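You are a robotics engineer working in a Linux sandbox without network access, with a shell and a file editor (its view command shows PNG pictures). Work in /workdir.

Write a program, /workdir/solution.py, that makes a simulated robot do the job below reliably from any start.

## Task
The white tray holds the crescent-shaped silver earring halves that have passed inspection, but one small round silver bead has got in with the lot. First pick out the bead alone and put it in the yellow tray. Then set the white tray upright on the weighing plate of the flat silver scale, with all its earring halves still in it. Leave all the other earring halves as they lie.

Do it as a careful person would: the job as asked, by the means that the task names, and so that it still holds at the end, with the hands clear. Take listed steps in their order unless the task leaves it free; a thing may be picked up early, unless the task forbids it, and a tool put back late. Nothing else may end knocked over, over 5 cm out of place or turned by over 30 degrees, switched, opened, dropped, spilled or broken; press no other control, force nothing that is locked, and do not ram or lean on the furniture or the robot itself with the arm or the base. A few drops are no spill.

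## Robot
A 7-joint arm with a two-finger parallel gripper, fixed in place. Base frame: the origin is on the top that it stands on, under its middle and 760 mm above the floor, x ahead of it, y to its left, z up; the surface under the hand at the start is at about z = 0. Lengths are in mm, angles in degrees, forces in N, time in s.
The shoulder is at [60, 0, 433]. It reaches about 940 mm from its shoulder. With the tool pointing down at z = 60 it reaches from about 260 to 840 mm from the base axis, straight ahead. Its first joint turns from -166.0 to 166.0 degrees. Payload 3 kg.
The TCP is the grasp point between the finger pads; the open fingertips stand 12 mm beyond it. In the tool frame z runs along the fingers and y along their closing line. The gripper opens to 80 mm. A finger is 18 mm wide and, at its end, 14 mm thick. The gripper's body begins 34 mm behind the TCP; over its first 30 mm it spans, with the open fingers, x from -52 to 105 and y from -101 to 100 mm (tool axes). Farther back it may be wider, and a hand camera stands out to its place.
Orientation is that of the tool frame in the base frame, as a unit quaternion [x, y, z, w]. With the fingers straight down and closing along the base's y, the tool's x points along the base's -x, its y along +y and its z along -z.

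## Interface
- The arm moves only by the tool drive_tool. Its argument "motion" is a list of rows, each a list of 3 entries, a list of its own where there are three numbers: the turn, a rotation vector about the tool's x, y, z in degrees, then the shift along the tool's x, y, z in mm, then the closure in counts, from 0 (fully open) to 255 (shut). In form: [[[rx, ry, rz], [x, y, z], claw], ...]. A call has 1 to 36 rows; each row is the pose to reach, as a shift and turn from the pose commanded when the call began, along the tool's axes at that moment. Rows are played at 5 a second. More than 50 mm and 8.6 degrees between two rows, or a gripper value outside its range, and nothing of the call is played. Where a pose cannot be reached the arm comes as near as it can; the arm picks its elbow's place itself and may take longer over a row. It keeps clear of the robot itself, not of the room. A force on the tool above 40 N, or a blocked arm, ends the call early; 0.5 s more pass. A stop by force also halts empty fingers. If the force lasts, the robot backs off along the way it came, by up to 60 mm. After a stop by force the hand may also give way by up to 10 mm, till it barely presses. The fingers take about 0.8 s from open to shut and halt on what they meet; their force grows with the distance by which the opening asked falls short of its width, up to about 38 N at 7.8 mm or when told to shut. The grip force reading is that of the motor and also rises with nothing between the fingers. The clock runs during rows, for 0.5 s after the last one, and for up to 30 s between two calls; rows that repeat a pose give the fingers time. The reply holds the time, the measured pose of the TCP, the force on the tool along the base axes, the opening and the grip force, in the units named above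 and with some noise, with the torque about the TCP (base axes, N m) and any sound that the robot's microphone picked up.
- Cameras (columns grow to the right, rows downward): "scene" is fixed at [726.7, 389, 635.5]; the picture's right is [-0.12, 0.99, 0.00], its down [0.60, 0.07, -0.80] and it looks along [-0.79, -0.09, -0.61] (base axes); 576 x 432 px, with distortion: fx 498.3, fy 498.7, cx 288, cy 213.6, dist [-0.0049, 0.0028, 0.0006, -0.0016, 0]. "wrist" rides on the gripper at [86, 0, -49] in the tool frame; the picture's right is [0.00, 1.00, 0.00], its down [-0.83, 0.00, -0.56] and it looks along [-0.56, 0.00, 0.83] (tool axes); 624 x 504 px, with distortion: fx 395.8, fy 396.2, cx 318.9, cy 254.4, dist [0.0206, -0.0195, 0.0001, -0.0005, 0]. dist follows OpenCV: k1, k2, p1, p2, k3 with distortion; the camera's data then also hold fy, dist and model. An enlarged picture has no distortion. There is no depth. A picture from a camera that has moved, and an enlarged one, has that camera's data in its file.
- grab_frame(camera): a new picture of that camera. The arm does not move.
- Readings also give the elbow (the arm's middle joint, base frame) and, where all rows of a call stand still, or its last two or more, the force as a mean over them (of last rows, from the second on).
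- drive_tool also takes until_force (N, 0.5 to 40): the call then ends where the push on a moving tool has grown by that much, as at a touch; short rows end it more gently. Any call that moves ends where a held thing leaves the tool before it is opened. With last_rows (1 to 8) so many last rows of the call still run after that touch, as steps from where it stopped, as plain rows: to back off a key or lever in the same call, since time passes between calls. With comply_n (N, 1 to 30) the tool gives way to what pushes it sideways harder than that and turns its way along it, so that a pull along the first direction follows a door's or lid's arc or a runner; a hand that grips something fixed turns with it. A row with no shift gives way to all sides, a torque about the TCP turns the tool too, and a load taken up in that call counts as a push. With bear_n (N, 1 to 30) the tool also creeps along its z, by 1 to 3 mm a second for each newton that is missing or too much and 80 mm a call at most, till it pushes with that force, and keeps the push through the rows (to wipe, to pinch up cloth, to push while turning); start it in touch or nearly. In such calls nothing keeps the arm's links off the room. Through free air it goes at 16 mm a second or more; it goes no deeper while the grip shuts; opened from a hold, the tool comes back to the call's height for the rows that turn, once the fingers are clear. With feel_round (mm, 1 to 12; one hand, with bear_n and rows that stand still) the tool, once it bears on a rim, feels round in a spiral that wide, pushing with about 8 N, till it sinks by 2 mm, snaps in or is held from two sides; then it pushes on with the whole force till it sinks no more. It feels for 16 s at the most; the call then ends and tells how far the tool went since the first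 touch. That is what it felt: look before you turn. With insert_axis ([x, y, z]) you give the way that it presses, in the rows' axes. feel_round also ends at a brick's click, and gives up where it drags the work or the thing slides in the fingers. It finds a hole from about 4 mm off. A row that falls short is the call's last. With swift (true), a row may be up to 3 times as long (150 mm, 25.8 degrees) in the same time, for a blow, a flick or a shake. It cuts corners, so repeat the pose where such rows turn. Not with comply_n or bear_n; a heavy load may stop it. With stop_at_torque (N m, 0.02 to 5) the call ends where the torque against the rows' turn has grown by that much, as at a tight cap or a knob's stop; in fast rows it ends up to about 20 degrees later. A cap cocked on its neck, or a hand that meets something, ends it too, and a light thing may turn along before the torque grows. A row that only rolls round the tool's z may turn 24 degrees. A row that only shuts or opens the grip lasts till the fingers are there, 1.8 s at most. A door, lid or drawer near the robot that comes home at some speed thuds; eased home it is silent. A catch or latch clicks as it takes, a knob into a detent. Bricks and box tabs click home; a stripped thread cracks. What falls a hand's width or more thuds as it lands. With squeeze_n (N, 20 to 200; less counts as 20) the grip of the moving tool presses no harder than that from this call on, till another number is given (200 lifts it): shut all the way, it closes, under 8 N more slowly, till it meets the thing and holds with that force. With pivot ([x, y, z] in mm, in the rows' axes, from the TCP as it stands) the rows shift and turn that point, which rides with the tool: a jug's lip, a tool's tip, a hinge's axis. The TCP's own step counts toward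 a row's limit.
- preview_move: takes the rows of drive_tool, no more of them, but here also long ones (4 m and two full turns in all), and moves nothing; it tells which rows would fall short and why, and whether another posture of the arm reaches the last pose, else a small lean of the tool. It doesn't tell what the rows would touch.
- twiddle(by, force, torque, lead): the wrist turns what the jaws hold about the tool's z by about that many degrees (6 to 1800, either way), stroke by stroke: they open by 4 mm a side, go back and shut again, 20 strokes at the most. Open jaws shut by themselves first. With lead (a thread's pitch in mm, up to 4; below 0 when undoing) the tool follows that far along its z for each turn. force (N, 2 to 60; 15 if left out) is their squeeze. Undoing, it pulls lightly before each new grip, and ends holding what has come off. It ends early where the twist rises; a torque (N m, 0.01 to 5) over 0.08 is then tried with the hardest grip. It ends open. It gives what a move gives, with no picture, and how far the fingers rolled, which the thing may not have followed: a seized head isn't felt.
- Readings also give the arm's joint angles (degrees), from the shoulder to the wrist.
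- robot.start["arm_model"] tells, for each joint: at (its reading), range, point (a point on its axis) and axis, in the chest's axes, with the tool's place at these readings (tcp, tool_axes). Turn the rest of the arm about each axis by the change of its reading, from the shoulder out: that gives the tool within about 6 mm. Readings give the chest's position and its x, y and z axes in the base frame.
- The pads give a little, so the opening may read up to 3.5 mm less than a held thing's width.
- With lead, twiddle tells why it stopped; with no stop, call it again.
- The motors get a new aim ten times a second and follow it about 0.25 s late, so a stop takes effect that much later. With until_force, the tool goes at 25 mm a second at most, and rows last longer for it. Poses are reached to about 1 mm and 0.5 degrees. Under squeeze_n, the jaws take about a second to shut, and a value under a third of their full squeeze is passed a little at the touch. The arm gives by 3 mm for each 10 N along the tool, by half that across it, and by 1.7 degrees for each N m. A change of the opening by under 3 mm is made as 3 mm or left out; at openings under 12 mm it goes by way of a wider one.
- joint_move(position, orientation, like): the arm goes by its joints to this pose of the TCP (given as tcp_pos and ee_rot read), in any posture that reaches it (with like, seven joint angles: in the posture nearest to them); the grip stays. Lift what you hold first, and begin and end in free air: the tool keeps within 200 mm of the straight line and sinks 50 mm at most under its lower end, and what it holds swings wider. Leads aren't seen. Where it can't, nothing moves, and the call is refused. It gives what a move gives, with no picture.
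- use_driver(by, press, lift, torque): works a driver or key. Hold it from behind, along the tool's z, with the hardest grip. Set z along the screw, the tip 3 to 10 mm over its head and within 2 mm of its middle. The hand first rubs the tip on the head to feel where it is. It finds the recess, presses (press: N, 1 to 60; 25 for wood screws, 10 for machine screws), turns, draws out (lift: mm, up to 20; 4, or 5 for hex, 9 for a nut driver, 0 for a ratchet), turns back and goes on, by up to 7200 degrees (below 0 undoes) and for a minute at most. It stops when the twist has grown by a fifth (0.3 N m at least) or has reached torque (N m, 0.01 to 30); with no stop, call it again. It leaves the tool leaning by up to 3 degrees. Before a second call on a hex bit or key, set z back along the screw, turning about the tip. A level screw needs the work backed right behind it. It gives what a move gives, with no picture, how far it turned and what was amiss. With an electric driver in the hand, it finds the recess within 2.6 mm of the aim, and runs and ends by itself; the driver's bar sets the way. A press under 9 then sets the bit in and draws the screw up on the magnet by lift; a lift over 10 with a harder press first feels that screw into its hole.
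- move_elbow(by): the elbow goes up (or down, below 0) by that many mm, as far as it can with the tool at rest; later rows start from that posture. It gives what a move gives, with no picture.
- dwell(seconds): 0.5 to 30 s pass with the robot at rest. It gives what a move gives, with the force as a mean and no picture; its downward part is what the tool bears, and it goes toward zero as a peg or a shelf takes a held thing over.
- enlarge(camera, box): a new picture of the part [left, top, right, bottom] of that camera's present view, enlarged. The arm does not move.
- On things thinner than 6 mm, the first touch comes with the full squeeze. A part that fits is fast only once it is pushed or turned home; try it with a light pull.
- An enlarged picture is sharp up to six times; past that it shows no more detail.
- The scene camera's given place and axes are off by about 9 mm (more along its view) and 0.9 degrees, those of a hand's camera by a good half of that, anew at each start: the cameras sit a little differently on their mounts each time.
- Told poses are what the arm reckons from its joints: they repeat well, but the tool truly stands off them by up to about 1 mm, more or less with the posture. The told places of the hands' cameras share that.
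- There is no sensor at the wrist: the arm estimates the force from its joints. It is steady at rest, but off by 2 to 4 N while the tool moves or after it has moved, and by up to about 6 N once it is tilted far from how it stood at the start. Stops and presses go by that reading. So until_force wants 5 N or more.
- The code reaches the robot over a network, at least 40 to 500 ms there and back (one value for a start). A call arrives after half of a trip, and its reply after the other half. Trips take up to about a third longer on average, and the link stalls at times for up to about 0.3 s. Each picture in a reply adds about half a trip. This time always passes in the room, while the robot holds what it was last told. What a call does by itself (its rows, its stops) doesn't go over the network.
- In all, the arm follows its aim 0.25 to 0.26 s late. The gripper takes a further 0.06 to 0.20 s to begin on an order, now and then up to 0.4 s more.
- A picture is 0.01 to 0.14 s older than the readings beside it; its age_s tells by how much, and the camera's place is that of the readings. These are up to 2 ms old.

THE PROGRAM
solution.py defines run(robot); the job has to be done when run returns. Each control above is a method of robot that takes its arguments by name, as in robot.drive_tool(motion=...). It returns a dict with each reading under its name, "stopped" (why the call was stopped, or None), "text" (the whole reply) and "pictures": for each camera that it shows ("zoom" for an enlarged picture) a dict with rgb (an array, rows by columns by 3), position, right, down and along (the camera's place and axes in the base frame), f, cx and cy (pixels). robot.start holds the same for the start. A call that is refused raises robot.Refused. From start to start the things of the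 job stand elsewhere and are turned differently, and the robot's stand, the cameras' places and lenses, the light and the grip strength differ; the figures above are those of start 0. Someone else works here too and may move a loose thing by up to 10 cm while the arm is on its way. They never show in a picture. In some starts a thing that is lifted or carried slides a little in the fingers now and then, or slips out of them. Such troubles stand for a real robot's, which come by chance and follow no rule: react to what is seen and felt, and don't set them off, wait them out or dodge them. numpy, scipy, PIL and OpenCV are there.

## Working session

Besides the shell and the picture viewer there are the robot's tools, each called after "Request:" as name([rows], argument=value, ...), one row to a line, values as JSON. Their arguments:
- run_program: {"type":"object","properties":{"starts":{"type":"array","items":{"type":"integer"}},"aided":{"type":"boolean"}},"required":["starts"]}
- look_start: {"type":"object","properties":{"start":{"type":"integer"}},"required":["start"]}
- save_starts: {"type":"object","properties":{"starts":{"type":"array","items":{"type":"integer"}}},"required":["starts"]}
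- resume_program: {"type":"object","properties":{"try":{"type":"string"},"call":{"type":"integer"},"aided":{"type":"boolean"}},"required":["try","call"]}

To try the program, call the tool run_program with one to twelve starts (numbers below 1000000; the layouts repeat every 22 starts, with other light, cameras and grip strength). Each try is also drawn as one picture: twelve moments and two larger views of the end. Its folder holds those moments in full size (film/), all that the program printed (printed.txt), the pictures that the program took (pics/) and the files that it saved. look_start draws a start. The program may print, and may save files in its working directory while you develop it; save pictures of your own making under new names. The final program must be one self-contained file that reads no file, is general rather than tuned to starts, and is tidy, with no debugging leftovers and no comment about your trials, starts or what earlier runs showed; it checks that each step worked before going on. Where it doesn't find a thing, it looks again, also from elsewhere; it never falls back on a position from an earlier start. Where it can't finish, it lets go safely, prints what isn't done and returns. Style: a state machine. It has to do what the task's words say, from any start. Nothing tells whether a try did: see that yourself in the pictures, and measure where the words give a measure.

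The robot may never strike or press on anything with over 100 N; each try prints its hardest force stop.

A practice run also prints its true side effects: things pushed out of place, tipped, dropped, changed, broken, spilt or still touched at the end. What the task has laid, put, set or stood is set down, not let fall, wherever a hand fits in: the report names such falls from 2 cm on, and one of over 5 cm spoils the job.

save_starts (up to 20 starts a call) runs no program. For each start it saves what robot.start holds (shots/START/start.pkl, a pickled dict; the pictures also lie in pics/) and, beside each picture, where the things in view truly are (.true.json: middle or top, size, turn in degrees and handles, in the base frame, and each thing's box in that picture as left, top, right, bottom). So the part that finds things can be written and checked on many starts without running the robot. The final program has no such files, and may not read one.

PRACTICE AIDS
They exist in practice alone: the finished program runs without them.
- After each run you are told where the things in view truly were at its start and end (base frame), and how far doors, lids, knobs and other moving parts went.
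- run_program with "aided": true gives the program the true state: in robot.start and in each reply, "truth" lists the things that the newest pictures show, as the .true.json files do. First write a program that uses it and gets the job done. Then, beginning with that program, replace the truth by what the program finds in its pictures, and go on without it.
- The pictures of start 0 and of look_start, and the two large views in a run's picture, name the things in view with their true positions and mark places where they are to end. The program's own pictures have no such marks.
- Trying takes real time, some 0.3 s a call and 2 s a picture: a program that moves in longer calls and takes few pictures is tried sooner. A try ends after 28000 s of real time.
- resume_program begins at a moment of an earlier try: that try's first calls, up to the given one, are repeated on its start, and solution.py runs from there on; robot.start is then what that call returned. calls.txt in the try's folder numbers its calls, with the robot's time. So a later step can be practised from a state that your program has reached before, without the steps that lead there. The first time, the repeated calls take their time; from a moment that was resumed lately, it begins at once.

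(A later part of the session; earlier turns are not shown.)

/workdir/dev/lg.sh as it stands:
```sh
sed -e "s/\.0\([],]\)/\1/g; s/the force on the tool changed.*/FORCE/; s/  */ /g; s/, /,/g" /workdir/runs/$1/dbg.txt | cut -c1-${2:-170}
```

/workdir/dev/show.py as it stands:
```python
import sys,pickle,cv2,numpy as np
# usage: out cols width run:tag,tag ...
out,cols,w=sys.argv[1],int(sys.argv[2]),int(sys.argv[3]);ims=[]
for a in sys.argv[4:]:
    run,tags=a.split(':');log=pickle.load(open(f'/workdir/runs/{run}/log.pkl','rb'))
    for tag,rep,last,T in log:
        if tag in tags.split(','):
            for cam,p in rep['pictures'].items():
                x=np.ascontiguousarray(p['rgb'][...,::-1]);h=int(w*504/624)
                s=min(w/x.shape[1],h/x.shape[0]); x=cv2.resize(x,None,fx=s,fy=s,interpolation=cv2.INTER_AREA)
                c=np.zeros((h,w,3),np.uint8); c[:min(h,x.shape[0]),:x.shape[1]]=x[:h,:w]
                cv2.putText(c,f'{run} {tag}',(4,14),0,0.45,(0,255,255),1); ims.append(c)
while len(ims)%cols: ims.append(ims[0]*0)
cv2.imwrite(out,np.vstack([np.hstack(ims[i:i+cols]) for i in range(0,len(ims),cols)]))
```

Request:
run_program(starts=[198,199,200,201,202,203,204,205,206,207])

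```text
start 198: the program ran to its end; ended at 72 s after 57 calls; force stops 0; side effects: none; picture: runs/041_start198/film.png
truly, at the start (base frame, mm): silver bead middle [62.0, 318.0, 9.0], turned 90.0 degrees; bent parts tray middle [83.0, 460.0, 10.0], turned 94.0 degrees; good parts tray middle [65.0, 315.0, 10.0], turned 93.0 degrees; bench scale pan top [247.0, 384.0, 18.0], turned 92.0 degrees; bent drawer middle [200.0, 742.0, 178.0], slid to 0.0 (shut 0.0, open 105.0); rose drawer middle [295.0, 742.0, 178.0], slid to 0.0 (shut 0.0, open 105.0); beads drawer middle [200.0, 742.0, 126.0], slid to 0.0 (shut 0.0, open 105.0); parts shovel middle [179.0, 579.0, 7.0], turned 22.0 degrees; samples drawer middle [105.0, 742.0, 126.0], slid to 0.0 (shut 0.0, open 105.0); rings drawer middle [295.0, 742.0, 126.0], slid to 0.0 (shut 0.0, open 105.0); bench scale middle [265.0, 385.0, 9.0], turned 92.0 degrees; steel weighing dish middle [325.0, 530.0, 15.0], turned 90.0 degrees; small parts chest middle [200.0, 746.0, 108.0], turned 0.0 degrees; bench scale tare button middle [349.0, 443.0, 19.0], slid to -0.0 (shut 0.0, open 2.0); black drawer middle [200.0, 742.0, 74.0], slid to 0.0 (shut 0.0, open 105.0); gold drawer middle [105.0, 742.0, 74.0], slid to 0.0 (shut 0.0, open 105.0)
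truly, at the end (base frame, mm): silver bead middle [83.0, 460.0, 9.0], turned 85.0 degrees; bent parts tray middle [83.0, 460.0, 10.0], turned 94.0 degrees; good parts tray middle [247.0, 386.0, 28.0], turned 2.0 degrees; bench scale pan top [247.0, 384.0, 18.0], turned 92.0 degrees; bench scale tare button middle [349.0, 443.0, 19.0], slid to -0.0 (shut 0.0, open 2.0); set-aside earring half middle [279.0, 412.0, 23.0], turned -141.0 degrees; steel weighing dish middle [325.0, 530.0, 15.0], turned 90.0 degrees; bench scale middle [265.0, 385.0, 9.0], turned 92.0 degrees; set-aside earring half middle [220.0, 415.0, 23.0], turned 149.0 degrees; set-aside earring half middle [207.0, 394.0, 23.0], turned 69.0 degrees; set-aside earring half middle [210.0, 371.0, 23.0], turned -1.0 degrees; tweezers leaf middle [302.0, 269.0, 4.0], turned to -0.0 degrees (shut 0.0, open 6.0); steel tweezers middle [293.0, 264.0, 4.0], turned 168.0 degrees; parts shovel middle [179.0, 579.0, 7.0], turned 22.0 degrees; seconds drawer middle [295.0, 742.0, 74.0], slid to 0.0 (shut 0.0, open 105.0); beads drawer middle [200.0, 742.0, 126.0], slid to 0.0 (shut 0.0, open 105.0)
truly, parts that move: bent drawer slides from 0 (shut) to 105 (open) mm: 0 at the start, 0 to 0 on the way, 0 at the end; rose drawer slides from 0 (shut) to 105 (open) mm: 0 at the start, 0 to 0 on the way, 0 at the end; beads drawer slides from 0 (shut) to 105 (open) mm: 0 at the start, 0 to 0 on the way, 0 at the end; samples drawer slides from 0 (shut) to 105 (open) mm: 0 at the start, 0 to 0 on the way, 0 at the end; rings drawer slides from 0 (shut) to 105 (open) mm: 0 at the start, 0 to 0 on the way, 0 at the end; bench scale tare button slides from 0 (shut) to 2 (open) mm: -0 at the start, -0 to -0 on the way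, -0 at the end; black drawer slides from 0 (shut) to 105 (open) mm: 0 at the start, 0 to 0 on the way, 0 at the end; gold drawer slides from 0 (shut) to 105 (open) mm: 0 at the start, 0 to 0 on the way, 0 at the end
Done.

start 199: the program ran to its end; ended at 124 s after 92 calls; force stops 0; side effects: none; picture: runs/041_start199/film.png
truly, at the start (base frame, mm): silver bead middle [62.0, 318.0, 9.0], turned 90.0 degrees; bent parts tray middle [68.0, 484.0, 10.0], turned -85.0 degrees; good parts tray middle [65.0, 315.0, 10.0], turned 93.0 degrees; bench scale pan top [247.0, 384.0, 18.0], turned 92.0 degrees; bent drawer middle [200.0, 742.0, 178.0], slid to 0.0 (shut 0.0, open 105.0); recast drawer middle [105.0, 742.0, 178.0], slid to 0.0 (shut 0.0, open 105.0); parts shovel middle [179.0, 579.0, 7.0], turned 22.0 degrees; bench scale middle [265.0, 385.0, 9.0], turned 92.0 degrees; beads drawer middle [200.0, 742.0, 126.0], slid to 0.0 (shut 0.0, open 105.0); samples drawer middle [105.0, 742.0, 126.0], slid to 0.0 (shut 0.0, open 105.0); rose drawer middle [295.0, 742.0, 178.0], slid to 0.0 (shut 0.0, open 105.0); bench scale tare button middle [349.0, 443.0, 19.0], slid to -0.0 (shut 0.0, open 2.0); steel weighing dish middle [325.0, 530.0, 15.0], turned 90.0 degrees; set-aside earring half middle [80.0, 278.0, 5.0], turned 90.0 degrees; small parts chest middle [200.0, 746.0, 108.0], turned 0.0 degrees; rings drawer middle [295.0, 742.0, 126.0], slid to 0.0 (shut 0.0, open 105.0)
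truly, at the end (base frame, mm): silver bead middle [68.0, 485.0, 9.0], turned 89.0 degrees; bent parts tray middle [68.0, 484.0, 10.0], turned -85.0 degrees; good parts tray middle [248.0, 385.0, 28.0], turned 2.0 degrees; bench scale pan top [247.0, 384.0, 18.0], turned 92.0 degrees; bench scale tare button middle [349.0, 443.0, 19.0], slid to -0.0 (shut 0.0, open 2.0); set-aside earring half middle [280.0, 411.0, 23.0], turned -141.0 degrees; steel weighing dish middle [325.0, 530.0, 15.0], turned 90.0 degrees; bench scale middle [265.0, 385.0, 9.0], turned 92.0 degrees; set-aside earring half middle [220.0, 415.0, 23.0], turned 149.0 degrees; set-aside earring half middle [208.0, 394.0, 23.0], turned 69.0 degrees; set-aside earring half middle [211.0, 371.0, 23.0], turned -1.0 degrees; rose drawer middle [295.0, 742.0, 178.0], slid to 0.0 (shut 0.0, open 105.0); tweezers leaf middle [302.0, 269.0, 4.0], turned to -0.0 degrees (shut 0.0, open 6.0); steel tweezers middle [293.0, 264.0, 4.0], turned 168.0 degrees; rings drawer middle [295.0, 742.0, 126.0], slid to 0.0 (shut 0.0, open 105.0); bent drawer middle [200.0, 742.0, 178.0], slid to 0.0 (shut 0.0, open 105.0)
truly, parts that move: bent drawer slides from 0 (shut) to 105 (open) mm: 0 at the start, 0 to 0 on the way, 0 at the end; recast drawer slides from 0 (shut) to 105 (open) mm: 0 at the start, 0 to 0 on the way, 0 at the end; beads drawer slides from 0 (shut) to 105 (open) mm: 0 at the start, 0 to 0 on the way, 0 at the end; samples drawer slides from 0 (shut) to 105 (open) mm: 0 at the start, 0 to 0 on the way, 0 at the end; rose drawer slides from 0 (shut) to 105 (open) mm: 0 at the start, 0 to 0 on the way, 0 at the end; bench scale tare button slides from 0 (shut) to 2 (open) mm: -0 at the start, -0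 to -0 on the way, -0 at the end; rings drawer slides from 0 (shut) to 105 (open) mm: 0 at the start, 0 to 0 on the way, 0 at the end; gold drawer slides from 0 (shut) to 105 (open) mm: 0 at the start, 0 to 0 on the way, 0 at the end
Done.

start 200: the program ran to its end; ended at 73 s after 57 calls; force stops 0; side effects: none; picture: runs/041_start200/film.png
truly, at the start (base frame, mm): silver bead middle [304.0, 216.0, 9.0], turned 45.0 degrees; bent parts tray middle [411.0, 310.0, 10.0], turned -130.0 degrees; good parts tray middle [304.0, 212.0, 10.0], turned 48.0 degrees; bench scale pan top [482.0, 132.0, 18.0], turned 47.0 degrees; magnifying glass middle [364.0, 442.0, 9.0], turned 60.0 degrees; broken parts tray middle [230.0, 286.0, 10.0], turned 41.0 degrees; set-aside earring half middle [308.0, 253.0, 5.0], turned -95.0 degrees; lid middle [520.0, 583.0, 51.0], turned 49.0 degrees; packing box middle [520.0, 583.0, 26.0], turned 49.0 degrees; samples drawer middle [634.0, 486.0, 126.0], slid to 0.0 (shut 0.0, open 105.0); gold drawer middle [634.0, 486.0, 74.0], slid to 0.0 (shut 0.0, open 105.0)
truly, at the end (base frame, mm): silver bead middle [411.0, 310.0, 9.0], turned 40.0 degrees; bent parts tray middle [411.0, 310.0, 10.0], turned -130.0 degrees; good parts tray middle [483.0, 133.0, 28.0], turned 47.0 degrees; bench scale pan top [482.0, 132.0, 18.0], turned 47.0 degrees; bench scale tare button middle [595.0, 102.0, 19.0], slid to -0.0 (shut 0.0, open 2.0); steel weighing dish middle [640.0, 180.0, 15.0], turned 45.0 degrees; set-aside earring half middle [467.0, 96.0, 23.0], turned 44.0 degrees; bench scale middle [495.0, 120.0, 9.0], turned 47.0 degrees; set-aside earring half middle [487.0, 174.0, 23.0], turned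 -96.0 degrees; set-aside earring half middle [449.0, 110.0, 23.0], turned 114.0 degrees; set-aside earring half middle [443.0, 134.0, 23.0], turned -166.0 degrees; tweezers leaf middle [439.0, 12.0, 4.0], turned to -0.0 degrees (shut 0.0, open 6.0); steel tweezers middle [430.0, 15.0, 4.0], turned 123.0 degrees; parts shovel middle [572.0, 318.0, 7.0], turned -23.0 degrees; rejected broken earring half middle [364.0, -81.0, 1.0], turned -115.0 degrees; small parts chest middle [704.0, 421.0, 108.0], turned -45.0 degrees
truly, parts that move: samples drawer slides from 0 (shut) to 105 (open) mm: 0 at the start, 0 to 0 on the way, 0 at the end; gold drawer slides from 0 (shut) to 105 (open) mm: 0 at the start, 0 to 0 on the way, 0 at the end; bench scale tare button slides from 0 (shut) to 2 (open) mm: -0 at the start, -0 to -0 on the way, -0 at the end; black drawer slides from 0 (shut) to 105 (open) mm: 0 at the start, 0 to 0 on the way, 0 at the end; plated drawer slides from 0 (shut) to 105 (open) mm: 0 at the start, 0 to 0 on the way, 0 at the end; tweezers leaf turns from 0 (shut) to 6 (open) degrees: -0 at the start, -0 to -0 on the way, -0 at the end; recast drawer slides from 0 (shut) to 105 (open) mm: 0 at the start, 0 to 0 on the way, 0 at the end; bent drawer slides from 0 (shut) to 105 (open) mm: 0 at the start, 0 to 0 on the way, 0 at the end
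Done.

start 201: the program ran to its end; ended at 92 s after 56 calls; force stops 0; side effects: none; picture: runs/041_start201/film.png
truly, at the start (base frame, mm): silver bead middle [269.0, 181.0, 9.0], turned 45.0 degrees; bent parts tray middle [410.0, 321.0, 10.0], turned 46.0 degrees; good parts tray middle [269.0, 177.0, 10.0], turned 48.0 degrees; bench scale pan top [446.0, 97.0, 18.0], turned 47.0 degrees; bent drawer middle [666.0, 383.0, 178.0], slid to 0.0 (shut 0.0, open 105.0); silver bead middle [658.0, 375.0, 121.0], turned 45.0 degrees; recast drawer middle [599.0, 451.0, 178.0], slid to 0.0 (shut 0.0, open 105.0); rose drawer middle [734.0, 316.0, 178.0], slid to 0.0 (shut 0.0, open 105.0); beads drawer middle [666.0, 383.0, 126.0], slid to 0.0 (shut 0.0, open 105.0); bent earring half middle [665.0, 413.0, 169.0], turned 4.0 degrees; parts shovel middle [536.0, 283.0, 7.0], turned -23.0 degrees; samples drawer middle [599.0, 451.0, 126.0], slid to 0.0 (shut 0.0, open 105.0); rings drawer middle [734.0, 316.0, 126.0], slid to 0.0 (shut 0.0, open 105.0); ring blank middle [728.0, 318.0, 117.0], turned -175.0 degrees; small parts chest middle [669.0, 386.0, 108.0], turned -45.0 degrees; steel weighing dish middle [605.0, 145.0, 15.0], turned 45.0 degrees
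truly, at the end (base frame, mm): silver bead middle [410.0, 320.0, 9.0], turned 45.0 degrees; bent parts tray middle [410.0, 321.0, 10.0], turned 46.0 degrees; good parts tray middle [447.0, 97.0, 28.0], turned 47.0 degrees; bench scale pan top [446.0, 97.0, 18.0], turned 47.0 degrees; bench scale tare button middle [560.0, 66.0, 19.0], slid to -0.0 (shut 0.0, open 2.0); steel weighing dish middle [605.0, 145.0, 15.0], turned 45.0 degrees; set-aside earring half middle [431.0, 61.0, 23.0], turned 44.0 degrees; bench scale middle [460.0, 85.0, 9.0], turned 47.0 degrees; set-aside earring half middle [451.0, 138.0, 23.0], turned -96.0 degrees; set-aside earring half middle [412.0, 75.0, 23.0], turned 114.0 degrees; set-aside earring half middle [406.0, 99.0, 23.0], turned -166.0 degrees; tweezers leaf middle [404.0, -23.0, 4.0], turned to -0.0 degrees (shut 0.0, open 6.0); steel tweezers middle [394.0, -20.0, 4.0], turned 123.0 degrees; rose drawer middle [734.0, 316.0, 178.0], slid to 0.0 (shut 0.0, open 105.0); rings drawer middle [734.0, 316.0, 126.0], slid to 0.0 (shut 0.0, open 105.0); parts shovel middle [536.0, 283.0, 7.0], turned -23.0 degrees
truly, parts that move: bent drawer slides from 0 (shut) to 105 (open) mm: 0 at the start, 0 to 0 on the way, 0 at the end; recast drawer slides from 0 (shut) to 105 (open) mm: 0 at the start, 0 to 0 on the way, 0 at the end; rose drawer slides from 0 (shut) to 105 (open) mm: 0 at the start, 0 to 0 on the way, 0 at the end; beads drawer slides from 0 (shut) to 105 (open) mm: 0 at the start, 0 to 0 on the way, 0 at the end; samples drawer slides from 0 (shut) to 105 (open) mm: 0 at the start, 0 to 0 on the way, 0 at the end; rings drawer slides from 0 (shut) to 105 (open) mm: 0 at the start, 0 to 0 on the way, 0 at the end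; black drawer slides from 0 (shut) to 105 (open) mm: 0 at the start, 0 to 0 on the way, 0 at the end; bench scale tare button slides from 0 (shut) to 2 (open) mm: -0 at the start, -0 to -0 on the way, -0 at the end
Done.

start 202: the program ran to its end; ended at 91 s after 54 calls; force stops 0; side effects: none; picture: runs/041_start202/film.png
truly, at the start (base frame, mm): silver bead middle [181.0, -198.0, 9.0], turned -45.0 degrees; bent parts tray middle [273.0, -314.0, 10.0], turned 143.0 degrees; good parts tray middle [177.0, -198.0, 10.0], turned -42.0 degrees; bench scale pan top [97.0, -376.0, 18.0], turned -43.0 degrees; recast drawer middle [451.0, -528.0, 178.0], slid to 0.0 (shut 0.0, open 105.0); magnifying glass middle [407.0, -258.0, 9.0], turned -30.0 degrees; lid middle [548.0, -413.0, 51.0], turned -41.0 degrees; samples drawer middle [451.0, -528.0, 126.0], slid to 0.0 (shut 0.0, open 105.0); packing box middle [548.0, -413.0, 26.0], turned -41.0 degrees; gold drawer middle [451.0, -528.0, 74.0], slid to 0.0 (shut 0.0, open 105.0); bent drawer middle [384.0, -595.0, 178.0], slid to 0.0 (shut 0.0, open 105.0); plated drawer middle [451.0, -528.0, 22.0], slid to 0.0 (shut 0.0, open 105.0); beads drawer middle [384.0, -595.0, 126.0], slid to 0.0 (shut 0.0, open 105.0); small parts chest middle [386.0, -598.0, 108.0], turned -135.0 degrees; parts shovel middle [283.0, -466.0, 7.0], turned -113.0 degrees; broken parts tray middle [251.0, -124.0, 10.0], turned -49.0 degrees
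truly, at the end (base frame, mm): silver bead middle [273.0, -315.0, 9.0], turned -43.0 degrees; bent parts tray middle [273.0, -314.0, 10.0], turned 143.0 degrees; good parts tray middle [98.0, -376.0, 28.0], turned -133.0 degrees; bench scale pan top [97.0, -376.0, 18.0], turned -43.0 degrees; bench scale tare button middle [67.0, -489.0, 19.0], slid to -0.0 (shut 0.0, open 2.0); set-aside earring half middle [93.0, -417.0, 23.0], turned 84.0 degrees; bench scale middle [85.0, -389.0, 9.0], turned -43.0 degrees; steel weighing dish middle [145.0, -534.0, 15.0], turned -45.0 degrees; set-aside earring half middle [138.0, -378.0, 23.0], turned 14.0 degrees; set-aside earring half middle [114.0, -340.0, 23.0], turned -136.0 degrees; set-aside earring half middle [132.0, -354.0, 23.0], turned -66.0 degrees; tweezers leaf middle [-23.0, -333.0, 4.0], turned to -0.0 degrees (shut 0.0, open 6.0); steel tweezers middle [-20.0, -323.0, 4.0], turned 33.0 degrees; rings drawer middle [317.0, -663.0, 126.0], slid to 0.0 (shut 0.0, open 105.0); parts shovel middle [283.0, -466.0, 7.0], turned -113.0 degrees; rejected broken earring half middle [-116.0, -258.0, 1.0], turned 155.0 degrees
truly, parts that move: recast drawer slides from 0 (shut) to 105 (open) mm: 0 at the start, 0 to 0 on the way, 0 at the end; samples drawer slides from 0 (shut) to 105 (open) mm: 0 at the start, 0 to 0 on the way, 0 at the end; gold drawer slides from 0 (shut) to 105 (open) mm: 0 at the start, 0 to 0 on the way, 0 at the end; bent drawer slides from 0 (shut) to 105 (open) mm: 0 at the start, 0 to 0 on the way, 0 at the end; plated drawer slides from 0 (shut) to 105 (open) mm: 0 at the start, 0 to 0 on the way, 0 at the end; beads drawer slides from 0 (shut) to 105 (open) mm: 0 at the start, 0 to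 0 on the way, 0 at the end; black drawer slides from 0 (shut) to 105 (open) mm: 0 at the start, 0 to 0 on the way, 0 at the end; bench scale tare button slides from 0 (shut) to 2 (open) mm: -0 at the start, -0 to -0 on the way, -0 at the end
Done.

start 203: the program ran to its end; ended at 84 s after 53 calls; force stops 0; side effects: none; picture: runs/041_start203/film.png
truly, at the start (base frame, mm): silver bead middle [269.0, 181.0, 9.0], turned 45.0 degrees; bent parts tray middle [354.0, 269.0, 10.0], turned 43.0 degrees; good parts tray middle [269.0, 177.0, 10.0], turned 48.0 degrees; bench scale pan top [446.0, 97.0, 18.0], turned 47.0 degrees; broken parts tray middle [195.0, 251.0, 10.0], turned 41.0 degrees; magnifying glass middle [329.0, 407.0, 9.0], turned 60.0 degrees; set-aside earring half middle [272.0, 218.0, 5.0], turned -95.0 degrees; set-aside earring half middle [234.0, 154.0, 5.0], turned 115.0 degrees; set-aside earring half middle [253.0, 140.0, 5.0], turned 45.0 degrees; lid middle [484.0, 548.0, 51.0], turned 49.0 degrees
truly, at the end (base frame, mm): silver bead middle [353.0, 268.0, 9.0], turned 45.0 degrees; bent parts tray middle [354.0, 269.0, 10.0], turned 43.0 degrees; good parts tray middle [448.0, 98.0, 28.0], turned 47.0 degrees; bench scale pan top [446.0, 97.0, 18.0], turned 47.0 degrees; bench scale tare button middle [560.0, 66.0, 19.0], slid to -0.0 (shut 0.0, open 2.0); steel weighing dish middle [605.0, 145.0, 15.0], turned 45.0 degrees; set-aside earring half middle [432.0, 62.0, 23.0], turned 44.0 degrees; bench scale middle [460.0, 85.0, 9.0], turned 47.0 degrees; set-aside earring half middle [452.0, 139.0, 23.0], turned -96.0 degrees; set-aside earring half middle [414.0, 76.0, 23.0], turned 114.0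 degrees; set-aside earring half middle [408.0, 100.0, 23.0], turned -166.0 degrees; tweezers leaf middle [404.0, -23.0, 4.0], turned to -0.0 degrees (shut 0.0, open 6.0); steel tweezers middle [394.0, -20.0, 4.0], turned 123.0 degrees; parts shovel middle [536.0, 283.0, 7.0], turned -23.0 degrees; seconds drawer middle [734.0, 316.0, 74.0], slid to 0.0 (shut 0.0, open 105.0); rejected broken earring half middle [329.0, -116.0, 1.0], turned -115.0 degrees
truly, parts that move: recast drawer slides from 0 (shut) to 105 (open) mm: 0 at the start, 0 to 0 on the way, 0 at the end; bench scale tare button slides from 0 (shut) to 2 (open) mm: -0 at the start, -0 to -0 on the way, -0 at the end; samples drawer slides from 0 (shut) to 105 (open) mm: 0 at the start, 0 to 0 on the way, 0 at the end; beads drawer slides from 0 (shut) to 105 (open) mm: 0 at the start, 0 to 0 on the way, 0 at the end; tweezers leaf turns from 0 (shut) to 6 (open) degrees: -0 at the start, -0 to -0 on the way, -0 at the end; seconds drawer slides from 0 (shut) to 105 (open) mm: 0 at the start, 0 to 0 on the way, 0 at the end; copper drawer slides from 0 (shut) to 105 (open) mm: 0 at the start, 0 to 0 on the way, 0 at the end
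Done.

start 204: the program ran to its end; ended at 92 s after 55 calls; force stops 0; side effects: none; picture: runs/041_start204/film.png
truly, at the start (base frame, mm): silver bead middle [304.0, 216.0, 9.0], turned 45.0 degrees; bent parts tray middle [389.0, 304.0, 10.0], turned 43.0 degrees; good parts tray middle [304.0, 212.0, 10.0], turned 48.0 degrees; bench scale pan top [482.0, 132.0, 18.0], turned 47.0 degrees; recast drawer middle [635.0, 486.0, 178.0], slid to 0.0 (shut 0.0, open 105.0); bent drawer middle [702.0, 419.0, 178.0], slid to 0.0 (shut 0.0, open 105.0); samples drawer middle [635.0, 486.0, 126.0], slid to 0.0 (shut 0.0, open 105.0); beads drawer middle [702.0, 419.0, 126.0], slid to 0.0 (shut 0.0, open 105.0); parts shovel middle [572.0, 318.0, 7.0], turned -23.0 degrees; rose drawer middle [769.0, 351.0, 178.0], slid to 0.0 (shut 0.0, open 105.0); small parts chest middle [704.0, 421.0, 108.0], turned -45.0 degrees; gold drawer middle [635.0, 486.0, 74.0], slid to 0.0 (shut 0.0, open 105.0); black drawer middle [702.0, 419.0, 74.0], slid to 0.0 (shut 0.0, open 105.0); set-aside earring half middle [308.0, 253.0, 5.0], turned -95.0 degrees; rings drawer middle [769.0, 351.0, 126.0], slid to 0.0 (shut 0.0, open 105.0); bench scale middle [495.0, 120.0, 9.0], turned 47.0 degrees
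truly, at the end (base frame, mm): silver bead middle [389.0, 304.0, 9.0], turned 45.0 degrees; bent parts tray middle [389.0, 304.0, 10.0], turned 43.0 degrees; good parts tray middle [482.0, 133.0, 28.0], turned 48.0 degrees; bench scale pan top [482.0, 132.0, 18.0], turned 47.0 degrees; bench scale tare button middle [595.0, 102.0, 19.0], slid to -0.0 (shut 0.0, open 2.0); steel weighing dish middle [640.0, 180.0, 15.0], turned 45.0 degrees; set-aside earring half middle [466.0, 96.0, 23.0], turned 44.0 degrees; bench scale middle [495.0, 120.0, 9.0], turned 47.0 degrees; set-aside earring half middle [486.0, 174.0, 23.0], turned -95.0 degrees; set-aside earring half middle [447.0, 110.0, 23.0], turned 115.0 degrees; set-aside earring half middle [441.0, 134.0, 23.0], turned -165.0 degrees; tweezers leaf middle [439.0, 12.0, 4.0], turned to -0.0 degrees (shut 0.0, open 6.0); steel tweezers middle [430.0, 15.0, 4.0], turned 123.0 degrees; parts shovel middle [572.0, 318.0, 7.0], turned -23.0 degrees; seconds drawer middle [769.0, 351.0, 74.0], slid to 0.0 (shut 0.0, open 105.0); beads drawer middle [702.0, 419.0, 126.0], slid to 0.0 (shut 0.0, open 105.0)
truly, parts that move: recast drawer slides from 0 (shut) to 105 (open) mm: 0 at the start, 0 to 0 on the way, 0 at the end; bent drawer slides from 0 (shut) to 105 (open) mm: 0 at the start, 0 to 0 on the way, 0 at the end; samples drawer slides from 0 (shut) to 105 (open) mm: 0 at the start, 0 to 0 on the way, 0 at the end; beads drawer slides from 0 (shut) to 105 (open) mm: 0 at the start, 0 to 0 on the way, 0 at the end; rose drawer slides from 0 (shut) to 105 (open) mm: 0 at the start, 0 to 0 on the way, 0 at the end; gold drawer slides from 0 (shut) to 105 (open) mm: 0 at the start, 0 to 0 on the way, 0 at the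 end; black drawer slides from 0 (shut) to 105 (open) mm: 0 at the start, 0 to 0 on the way, 0 at the end; rings drawer slides from 0 (shut) to 105 (open) mm: 0 at the start, 0 to 0 on the way, 0 at the end
Done.

start 205: the program ran to its end; ended at 76 s after 56 calls; force stops 0; side effects: none; picture: runs/041_start205/film.png
truly, at the start (base frame, mm): silver bead middle [269.0, 181.0, 9.0], turned 45.0 degrees; bent parts tray middle [354.0, 269.0, 10.0], turned 43.0 degrees; good parts tray middle [269.0, 177.0, 10.0], turned 48.0 degrees; bench scale pan top [446.0, 97.0, 18.0], turned 47.0 degrees; bench scale tare button middle [560.0, 66.0, 19.0], slid to -0.0 (shut 0.0, open 2.0); bench scale middle [460.0, 85.0, 9.0], turned 47.0 degrees; steel weighing dish middle [605.0, 145.0, 15.0], turned 45.0 degrees; tweezers leaf middle [404.0, -23.0, 4.0], turned to -0.0 degrees (shut 0.0, open 6.0); steel tweezers middle [394.0, -20.0, 4.0], turned 123.0 degrees; parts shovel middle [536.0, 283.0, 7.0], turned -23.0 degrees; rings drawer middle [734.0, 316.0, 126.0], slid to 0.0 (shut 0.0, open 105.0); seconds drawer middle [734.0, 316.0, 74.0], slid to 0.0 (shut 0.0, open 105.0); copper drawer middle [734.0, 316.0, 22.0], slid to 0.0 (shut 0.0, open 105.0); small parts chest middle [669.0, 386.0, 108.0], turned -45.0 degrees; set-aside earring half middle [272.0, 218.0, 5.0], turned -95.0 degrees
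truly, at the end (base frame, mm): silver bead middle [354.0, 267.0, 9.0], turned 43.0 degrees; bent parts tray middle [354.0, 269.0, 10.0], turned 43.0 degrees; good parts tray middle [448.0, 98.0, 28.0], turned 47.0 degrees; bench scale pan top [446.0, 97.0, 18.0], turned 47.0 degrees; bench scale tare button middle [560.0, 66.0, 19.0], slid to -0.0 (shut 0.0, open 2.0); steel weighing dish middle [605.0, 145.0, 15.0], turned 45.0 degrees; set-aside earring half middle [432.0, 63.0, 23.0], turned 44.0 degrees; bench scale middle [460.0, 85.0, 9.0], turned 47.0 degrees; set-aside earring half middle [452.0, 140.0, 23.0], turned -96.0 degrees; set-aside earring half middle [413.0, 77.0, 23.0], turned 114.0 degrees; set-aside earring half middle [408.0, 100.0, 23.0], turned -167.0 degrees; tweezers leaf middle [404.0, -23.0, 4.0], turned to -0.0 degrees (shut 0.0, open 6.0); steel tweezers middle [394.0, -20.0, 4.0], turned 123.0 degrees; parts shovel middle [536.0, 283.0, 7.0], turned -23.0 degrees; seconds drawer middle [734.0, 316.0, 74.0], slid to 0.0 (shut 0.0, open 105.0); beads drawer middle [666.0, 383.0, 126.0], slid to 0.0 (shut 0.0, open 105.0)
truly, parts that move: bench scale tare button slides from 0 (shut) to 2 (open) mm: -0 at the start, -0 to -0 on the way, -0 at the end; tweezers leaf turns from 0 (shut) to 6 (open) degrees: -0 at the start, -0 to -0 on the way, -0 at the end; rings drawer slides from 0 (shut) to 105 (open) mm: 0 at the start, 0 to 0 on the way, 0 at the end; seconds drawer slides from 0 (shut) to 105 (open) mm: 0 at the start, 0 to 0 on the way, 0 at the end; copper drawer slides from 0 (shut) to 105 (open) mm: 0 at the start, 0 to 0 on the way, 0 at the end; plated drawer slides from 0 (shut) to 105 (open) mm: 0 at the start, 0 to 0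 on the way, 0 at the end; recast drawer slides from 0 (shut) to 105 (open) mm: 0 at the start, 0 to 0 on the way, 0 at the end; samples drawer slides from 0 (shut) to 105 (open) mm: 0 at the start, 0 to 0 on the way, 0 at the end
Done.

start 206: the program ran to its end; ended at 80 s after 57 calls; force stops 0; side effects: none; picture: runs/041_start206/film.png
truly, at the start (base frame, mm): silver bead middle [304.0, 216.0, 9.0], turned 45.0 degrees; bent parts tray middle [389.0, 304.0, 10.0], turned 43.0 degrees; good parts tray middle [304.0, 212.0, 10.0], turned 48.0 degrees; bench scale pan top [482.0, 132.0, 18.0], turned 47.0 degrees; broken parts tray middle [230.0, 286.0, 10.0], turned 41.0 degrees; magnifying glass middle [364.0, 442.0, 9.0], turned 60.0 degrees; set-aside earring half middle [308.0, 253.0, 5.0], turned -95.0 degrees; set-aside earring half middle [270.0, 189.0, 5.0], turned 115.0 degrees; lid middle [520.0, 583.0, 51.0], turned 49.0 degrees; packing box middle [520.0, 583.0, 26.0], turned 49.0 degrees; recast drawer middle [635.0, 486.0, 178.0], slid to 0.0 (shut 0.0, open 105.0); samples drawer middle [635.0, 486.0, 126.0], slid to 0.0 (shut 0.0, open 105.0)
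truly, at the end (base frame, mm): silver bead middle [389.0, 304.0, 9.0], turned 28.0 degrees; bent parts tray middle [389.0, 304.0, 10.0], turned 43.0 degrees; good parts tray middle [482.0, 132.0, 28.0], turned 47.0 degrees; bench scale pan top [482.0, 132.0, 18.0], turned 47.0 degrees; bench scale tare button middle [595.0, 102.0, 19.0], slid to -0.0 (shut 0.0, open 2.0); steel weighing dish middle [640.0, 180.0, 15.0], turned 45.0 degrees; rings drawer middle [769.0, 351.0, 126.0], slid to 0.0 (shut 0.0, open 105.0); set-aside earring half middle [487.0, 173.0, 23.0], turned -97.0 degrees; bench scale middle [495.0, 120.0, 9.0], turned 47.0 degrees; set-aside earring half middle [466.0, 96.0, 23.0], turned 44.0 degrees; set-aside earring half middle [447.0, 110.0, 23.0], turned 114.0 degrees; set-aside earring half middle [442.0, 134.0, 23.0], turned -166.0 degrees; seconds drawer middle [769.0, 351.0, 74.0], slid to 0.0 (shut 0.0, open 105.0); parts shovel middle [572.0, 318.0, 7.0], turned -23.0 degrees; small parts chest middle [704.0, 421.0, 108.0], turned -45.0 degrees; tweezers leaf middle [439.0, 12.0, 4.0], turned to -0.0 degrees (shut 0.0, open 6.0)
truly, parts that move: recast drawer slides from 0 (shut) to 105 (open) mm: 0 at the start, 0 to 0 on the way, 0 at the end; samples drawer slides from 0 (shut) to 105 (open) mm: 0 at the start, 0 to 0 on the way, 0 at the end; bent drawer slides from 0 (shut) to 105 (open) mm: 0 at the start, 0 to 0 on the way, 0 at the end; beads drawer slides from 0 (shut) to 105 (open) mm: 0 at the start, 0 to 0 on the way, 0 at the end; tweezers leaf turns from 0 (shut) to 6 (open) degrees: -0 at the start, -0 to -0 on the way, -0 at the end; bench scale tare button slides from 0 (shut) to 2 (open) mm: -0 at the start, -0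 to -0 on the way, -0 at the end; gold drawer slides from 0 (shut) to 105 (open) mm: 0 at the start, 0 to 0 on the way, 0 at the end; rings drawer slides from 0 (shut) to 105 (open) mm: 0 at the start, 0 to 0 on the way, 0 at the end
Done.

start 207: the program ran to its end; ended at 85 s after 63 calls; force stops 0; side effects: none; picture: runs/041_start207/film.png
truly, at the start (base frame, mm): silver bead middle [269.0, 181.0, 9.0], turned 45.0 degrees; bent parts tray middle [354.0, 269.0, 10.0], turned 43.0 degrees; good parts tray middle [269.0, 177.0, 10.0], turned 48.0 degrees; bench scale pan top [446.0, 97.0, 18.0], turned 47.0 degrees; bench scale middle [460.0, 85.0, 9.0], turned 47.0 degrees; parts shovel middle [536.0, 283.0, 7.0], turned -23.0 degrees; bench scale tare button middle [560.0, 66.0, 19.0], slid to -0.0 (shut 0.0, open 2.0); steel weighing dish middle [605.0, 145.0, 15.0], turned 45.0 degrees; bent drawer middle [666.0, 383.0, 178.0], slid to 0.0 (shut 0.0, open 105.0); recast drawer middle [599.0, 451.0, 178.0], slid to 0.0 (shut 0.0, open 105.0); set-aside earring half middle [272.0, 218.0, 5.0], turned -95.0 degrees; rose drawer middle [734.0, 316.0, 178.0], slid to 0.0 (shut 0.0, open 105.0); beads drawer middle [666.0, 383.0, 126.0], slid to 0.0 (shut 0.0, open 105.0); samples drawer middle [599.0, 451.0, 126.0], slid to 0.0 (shut 0.0, open 105.0); tweezers leaf middle [404.0, -23.0, 4.0], turned to -0.0 degrees (shut 0.0, open 6.0); steel tweezers middle [394.0, -20.0, 4.0], turned 123.0 degrees
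truly, at the end (base frame, mm): silver bead middle [354.0, 269.0, 9.0], turned 42.0 degrees; bent parts tray middle [354.0, 269.0, 10.0], turned 43.0 degrees; good parts tray middle [446.0, 98.0, 28.0], turned 47.0 degrees; bench scale pan top [446.0, 97.0, 18.0], turned 47.0 degrees; bench scale tare button middle [560.0, 66.0, 19.0], slid to -0.0 (shut 0.0, open 2.0); steel weighing dish middle [605.0, 145.0, 15.0], turned 45.0 degrees; set-aside earring half middle [430.0, 62.0, 23.0], turned 44.0 degrees; bench scale middle [460.0, 85.0, 9.0], turned 47.0 degrees; set-aside earring half middle [450.0, 139.0, 23.0], turned -96.0 degrees; set-aside earring half middle [411.0, 76.0, 23.0], turned 114.0 degrees; set-aside earring half middle [405.0, 99.0, 23.0], turned -166.0 degrees; tweezers leaf middle [404.0, -23.0, 4.0], turned to -0.0 degrees (shut 0.0, open 6.0); steel tweezers middle [394.0, -20.0, 4.0], turned 123.0 degrees; parts shovel middle [536.0, 283.0, 7.0], turned -23.0 degrees; rejected broken earring half middle [329.0, -116.0, 1.0], turned -115.0 degrees; rejected broken earring half middle [318.0, -118.0, 1.0], turned 175.0 degrees
truly, parts that move: bench scale tare button slides from 0 (shut) to 2 (open) mm: -0 at the start, -0 to -0 on the way, -0 at the end; bent drawer slides from 0 (shut) to 105 (open) mm: 0 at the start, 0 to 0 on the way, 0 at the end; recast drawer slides from 0 (shut) to 105 (open) mm: 0 at the start, 0 to 0 on the way, 0 at the end; rose drawer slides from 0 (shut) to 105 (open) mm: 0 at the start, 0 to 0 on the way, 0 at the end; beads drawer slides from 0 (shut) to 105 (open) mm: 0 at the start, 0 to 0 on the way, 0 at the end; samples drawer slides from 0 (shut) to 105 (open) mm: 0 at the start, 0 to 0 on the way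, 0 at the end; tweezers leaf turns from 0 (shut) to 6 (open) degrees: -0 at the start, -0 to -0 on the way, -0 at the end; rings drawer slides from 0 (shut) to 105 (open) mm: 0 at the start, 0 to 0 on the way, 0 at the end
Done.
```

```bash
cd /workdir && cat > dev/sum.sh <<'EOF'
for d in /workdir/runs/$1_start*; do r=$(basename $d); echo -n "$r: "; grep -E "State\.|FORCE|force on|left the|slid|follow_slide False|still_there False|spot_tray \(None|find_bead None|REFUSED|out of reach|thud" $d/dbg.txt | sed -E 's/^ *[0-9.]+ +//; s/ *\[[0-9.]+s\]//; s/^[a-z_]+ State\.//; s/^drive.*force on.*/F/; s/^drive.*stopped(.{0,60}).*/STOP\1/; s/^drive.*out of reach.*/OOR/; s/ +$//' | tr '\n' ' ' | sed 's/CALIBRATE FIND_YELLOW FIND_BEAD/../; s/PICK_BEAD PLACE_BEAD CHECK_BEAD FIND_SCALE/bead/; s/GRIP_TRAY CARRY_TRAY/tray/'; echo; done
EOF
sh dev/sum.sh 041; sh dev/lg.sh 041_start199 150 | grep -v " pic" | sed -n '/find_scale/,$p' | cut -c1-150 | head -70
```

```text
041_start198: .. bead tray follow_slide True F CHECK_TRAY DONE 
041_start199: CALIBRATE spot_tray (None [101]) SURVEY CALIBRATE spot_tray (None [101]) SURVEY CALIBRATE spot_tray (None [102]) SURVEY CALIBRATE spot_tray (None [101]) SURVEY CALIBRATE spot_tray (None [99]) SURVEY CALIBRATE spot_tray (None [101]) SURVEY .. bead tray follow_slide True CHECK_TRAY DONE 
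041_start200: .. bead tray follow_slide True F F CHECK_TRAY DONE 
041_start201: .. bead tray follow_slide True CHECK_TRAY DONE 
041_start202: .. bead tray follow_slide True CHECK_TRAY DONE 
041_start203: .. PICK_BEAD PLACE_BEAD F CHECK_BEAD FIND_SCALE tray follow_slide True F CHECK_TRAY DONE 
041_start204: .. bead tray follow_slide True CHECK_TRAY DONE 
041_start205: .. PICK_BEAD F PLACE_BEAD CHECK_BEAD FIND_SCALE tray follow_slide True CHECK_TRAY DONE 
041_start206: .. bead tray follow_slide True CHECK_TRAY DONE 
041_start207: .. PICK_BEAD PLACE_BEAD F CHECK_BEAD FIND_SCALE tray follow_slide True CHECK_TRAY DONE 
 96.2 find_scale State.GRIP_TRAY 
 99.9 drive 13 [78.5,332.8,109.9] 46 [79,20,-3,160,-45,-1,-105] Fz -0.7 w 79.9 
 99.9 spot_tray (P(65.1,315.4,-0.2 h93.0 t0.1) [136]) 
 99.9 settled P(65.2,315.5,0.0 h93.1 t0.0) 
 99.9 fit_scale (0.14 P(265.1,386.7,0.0 h2.4 t0.0) [19]) 
 99.9 scale_still_there True 
 99.9 find_contents ([130] [142] [144] [205]) 
 99.9 things_on_mat [1899] 
 99.9 preview would fall short: row 19 (row 19: the arm would meet the robot's body; short by 35.0 mm and 0.0 degrees; no clear posture reaches the la
 99.9 can_reach False 
 99.9 preview would fall short: row 19 (row 19: the arm would meet the robot's body; short by 29.0 mm and 0.0 degrees; no clear posture reaches the la
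 99.9 can_reach False 
 99.9 can_reach True 
103.3 drive 8 [25.8,312.8,52.6] 93 [110,37,-24,154,-60,-17,-125] Fz -0.4 w 11.9 
103.3 agreed 0.8 0.1
103.3 still_there True 
106.1 drive 9 [26.4,313.9,17] 93 [116,47,-26,151,-52,-24,-126] Fz -0.1 w 11.9 
106.1 feel_down True 
107.6 drive 3 [26.4,314,17] 93 [116,47,-26,151,-52,-24,-126] Fz -0.1 w 2.5 
107.6 grip_tray State.CARRY_TRAY 
107.6 way_onto (P(110.1,318.4,0.0 h93.1 t0.0) P(199,324,0.0 h93.1 t0.0) True) 
110.3 drive 8 [71.6,315.6,39.5] 93 [108,42,-29,152,-61,-22,-128] Fz -3.0 w 2.5 
110.3 follow_slide True 
110.3 hold P(0.6,38.9,18.0 h-0.1 t0.3) tray P(110.4,317.1,21.5 h93.1 t0.0)
115.4 drive 21 [247.3,424.2,40.1] 2 [54,40,6,134,-34,7,-90] Fz -0.9 w 2.5 
116.5 drive 2 [247.2,424.5,35.5] 2 [54,41,6,134,-34,6,-90] Fz -1.0 w 2.5 
116.5 feel_down True 
118.0 drive 3 [247.2,424.5,35.5] 1 [54,41,6,134,-34,6,-89] Fz -1.3 w 14.6 
118.0 carry_tray State.CHECK_TRAY 
119.3 drive 3 [247.5,424.2,64.9] 1 [51,36,9,136,-33,10,-90] Fz -2.0 w 14.6 
120.9 drive 4 [267.4,394.3,128.1] 22 [35,25,20,144,-35,15,-114] Fz -1.7 w 79.7 
120.9 spot_tray (P(248.2,385.5,18.5 h1.6 t0.2) [134]) 
120.9 settled P(247.8,385.3,18.0 h1.6 t0.0) 
120.9 find_contents ([139] [164] [114] [145]) 
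123.8 drive 8 [398.6,439.4,290.1] 13 [19,15,34,125,-12,43,-132] Fz -1.9 w 79.7 
123.8 find_by_colour (0.94 P(260.4,386,0.0 h0.0 t0.0)) 
123.8 fit_scale (0.98 P(266.1,385.9,0.0 h2.0 t0.0) [135]) 
123.8 face_display P(266.1,385.9,0.0 h2.0 t0.0) 
123.8 check_tray State.DONE 
```

```bash
cd /workdir && sh dev/lg.sh 041_start199 120 | head -24; python3 dev/show.py /tmp/a.png 2 624 041_start199:4,5
```

```text
 0.0 pic 1
 0.0 find_by_colour (0.99 P(79.2,489.5,0.0 h96.0 t0.0)) 
 0.0 find_by_colour (0.94 P(79.2,321.8,0.0 h96.0 t0.0)) 
 2.2 drive 2 [156.1,459.7,309.9] 180 [77,-3,1,142,0,41,78] Fz -2.9 w 79.9 
 8.7 joint 0 [141.6,465,309.7] 60 [77,-2,3,141,0,41,-160] Fz -2.4 w 79.9 
 8.7 pic 2
 8.7 find_by_colour (0.99 P(71,310.8,0.0 h90.0 t0.0)) 
 8.7 pic 3
 8.7 spot_tray (P(68.8,309.9,-4.6 h93.2 t0.0) [110]) 
 8.7 find_by_colour (1.00 P(71,478.5,0.0 h96.0 t0.0)) 
 8.7 survey State.CALIBRATE [2.1s]
 13.7 drive 14 [128.2,296.8,171.2] -33 [68,0,8,172,-1,8,-69] Fz -1.0 w 79.9 
 13.7 pic 4
 13.7 pic 5
 13.7 spot_tray (None [101]) 
 13.7 calibrate State.SURVEY 
 17.7 drive 11 [163.9,417.4,289.6] 36 [72,-6,4,150,1,37,-141] Fz -1.7 w 79.9 
 17.7 pic 6
 17.7 find_by_colour (0.98 P(71.5,309.9,0.0 h90.0 t0.0)) 
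 17.7 pic 7
 17.7 spot_tray (P(66.9,309.9,-3.8 h93.1 t0.0) [134]) 
 17.7 find_by_colour (0.99 P(68.8,477.7,0.0 h96.0 t0.0)) 
 17.7 survey State.CALIBRATE [1.0s]
 22.1 drive 11 [127.3,298.7,170.2] -33 [66,1,11,172,-1,7,-69] Fz -0.2 w 79.9 
```

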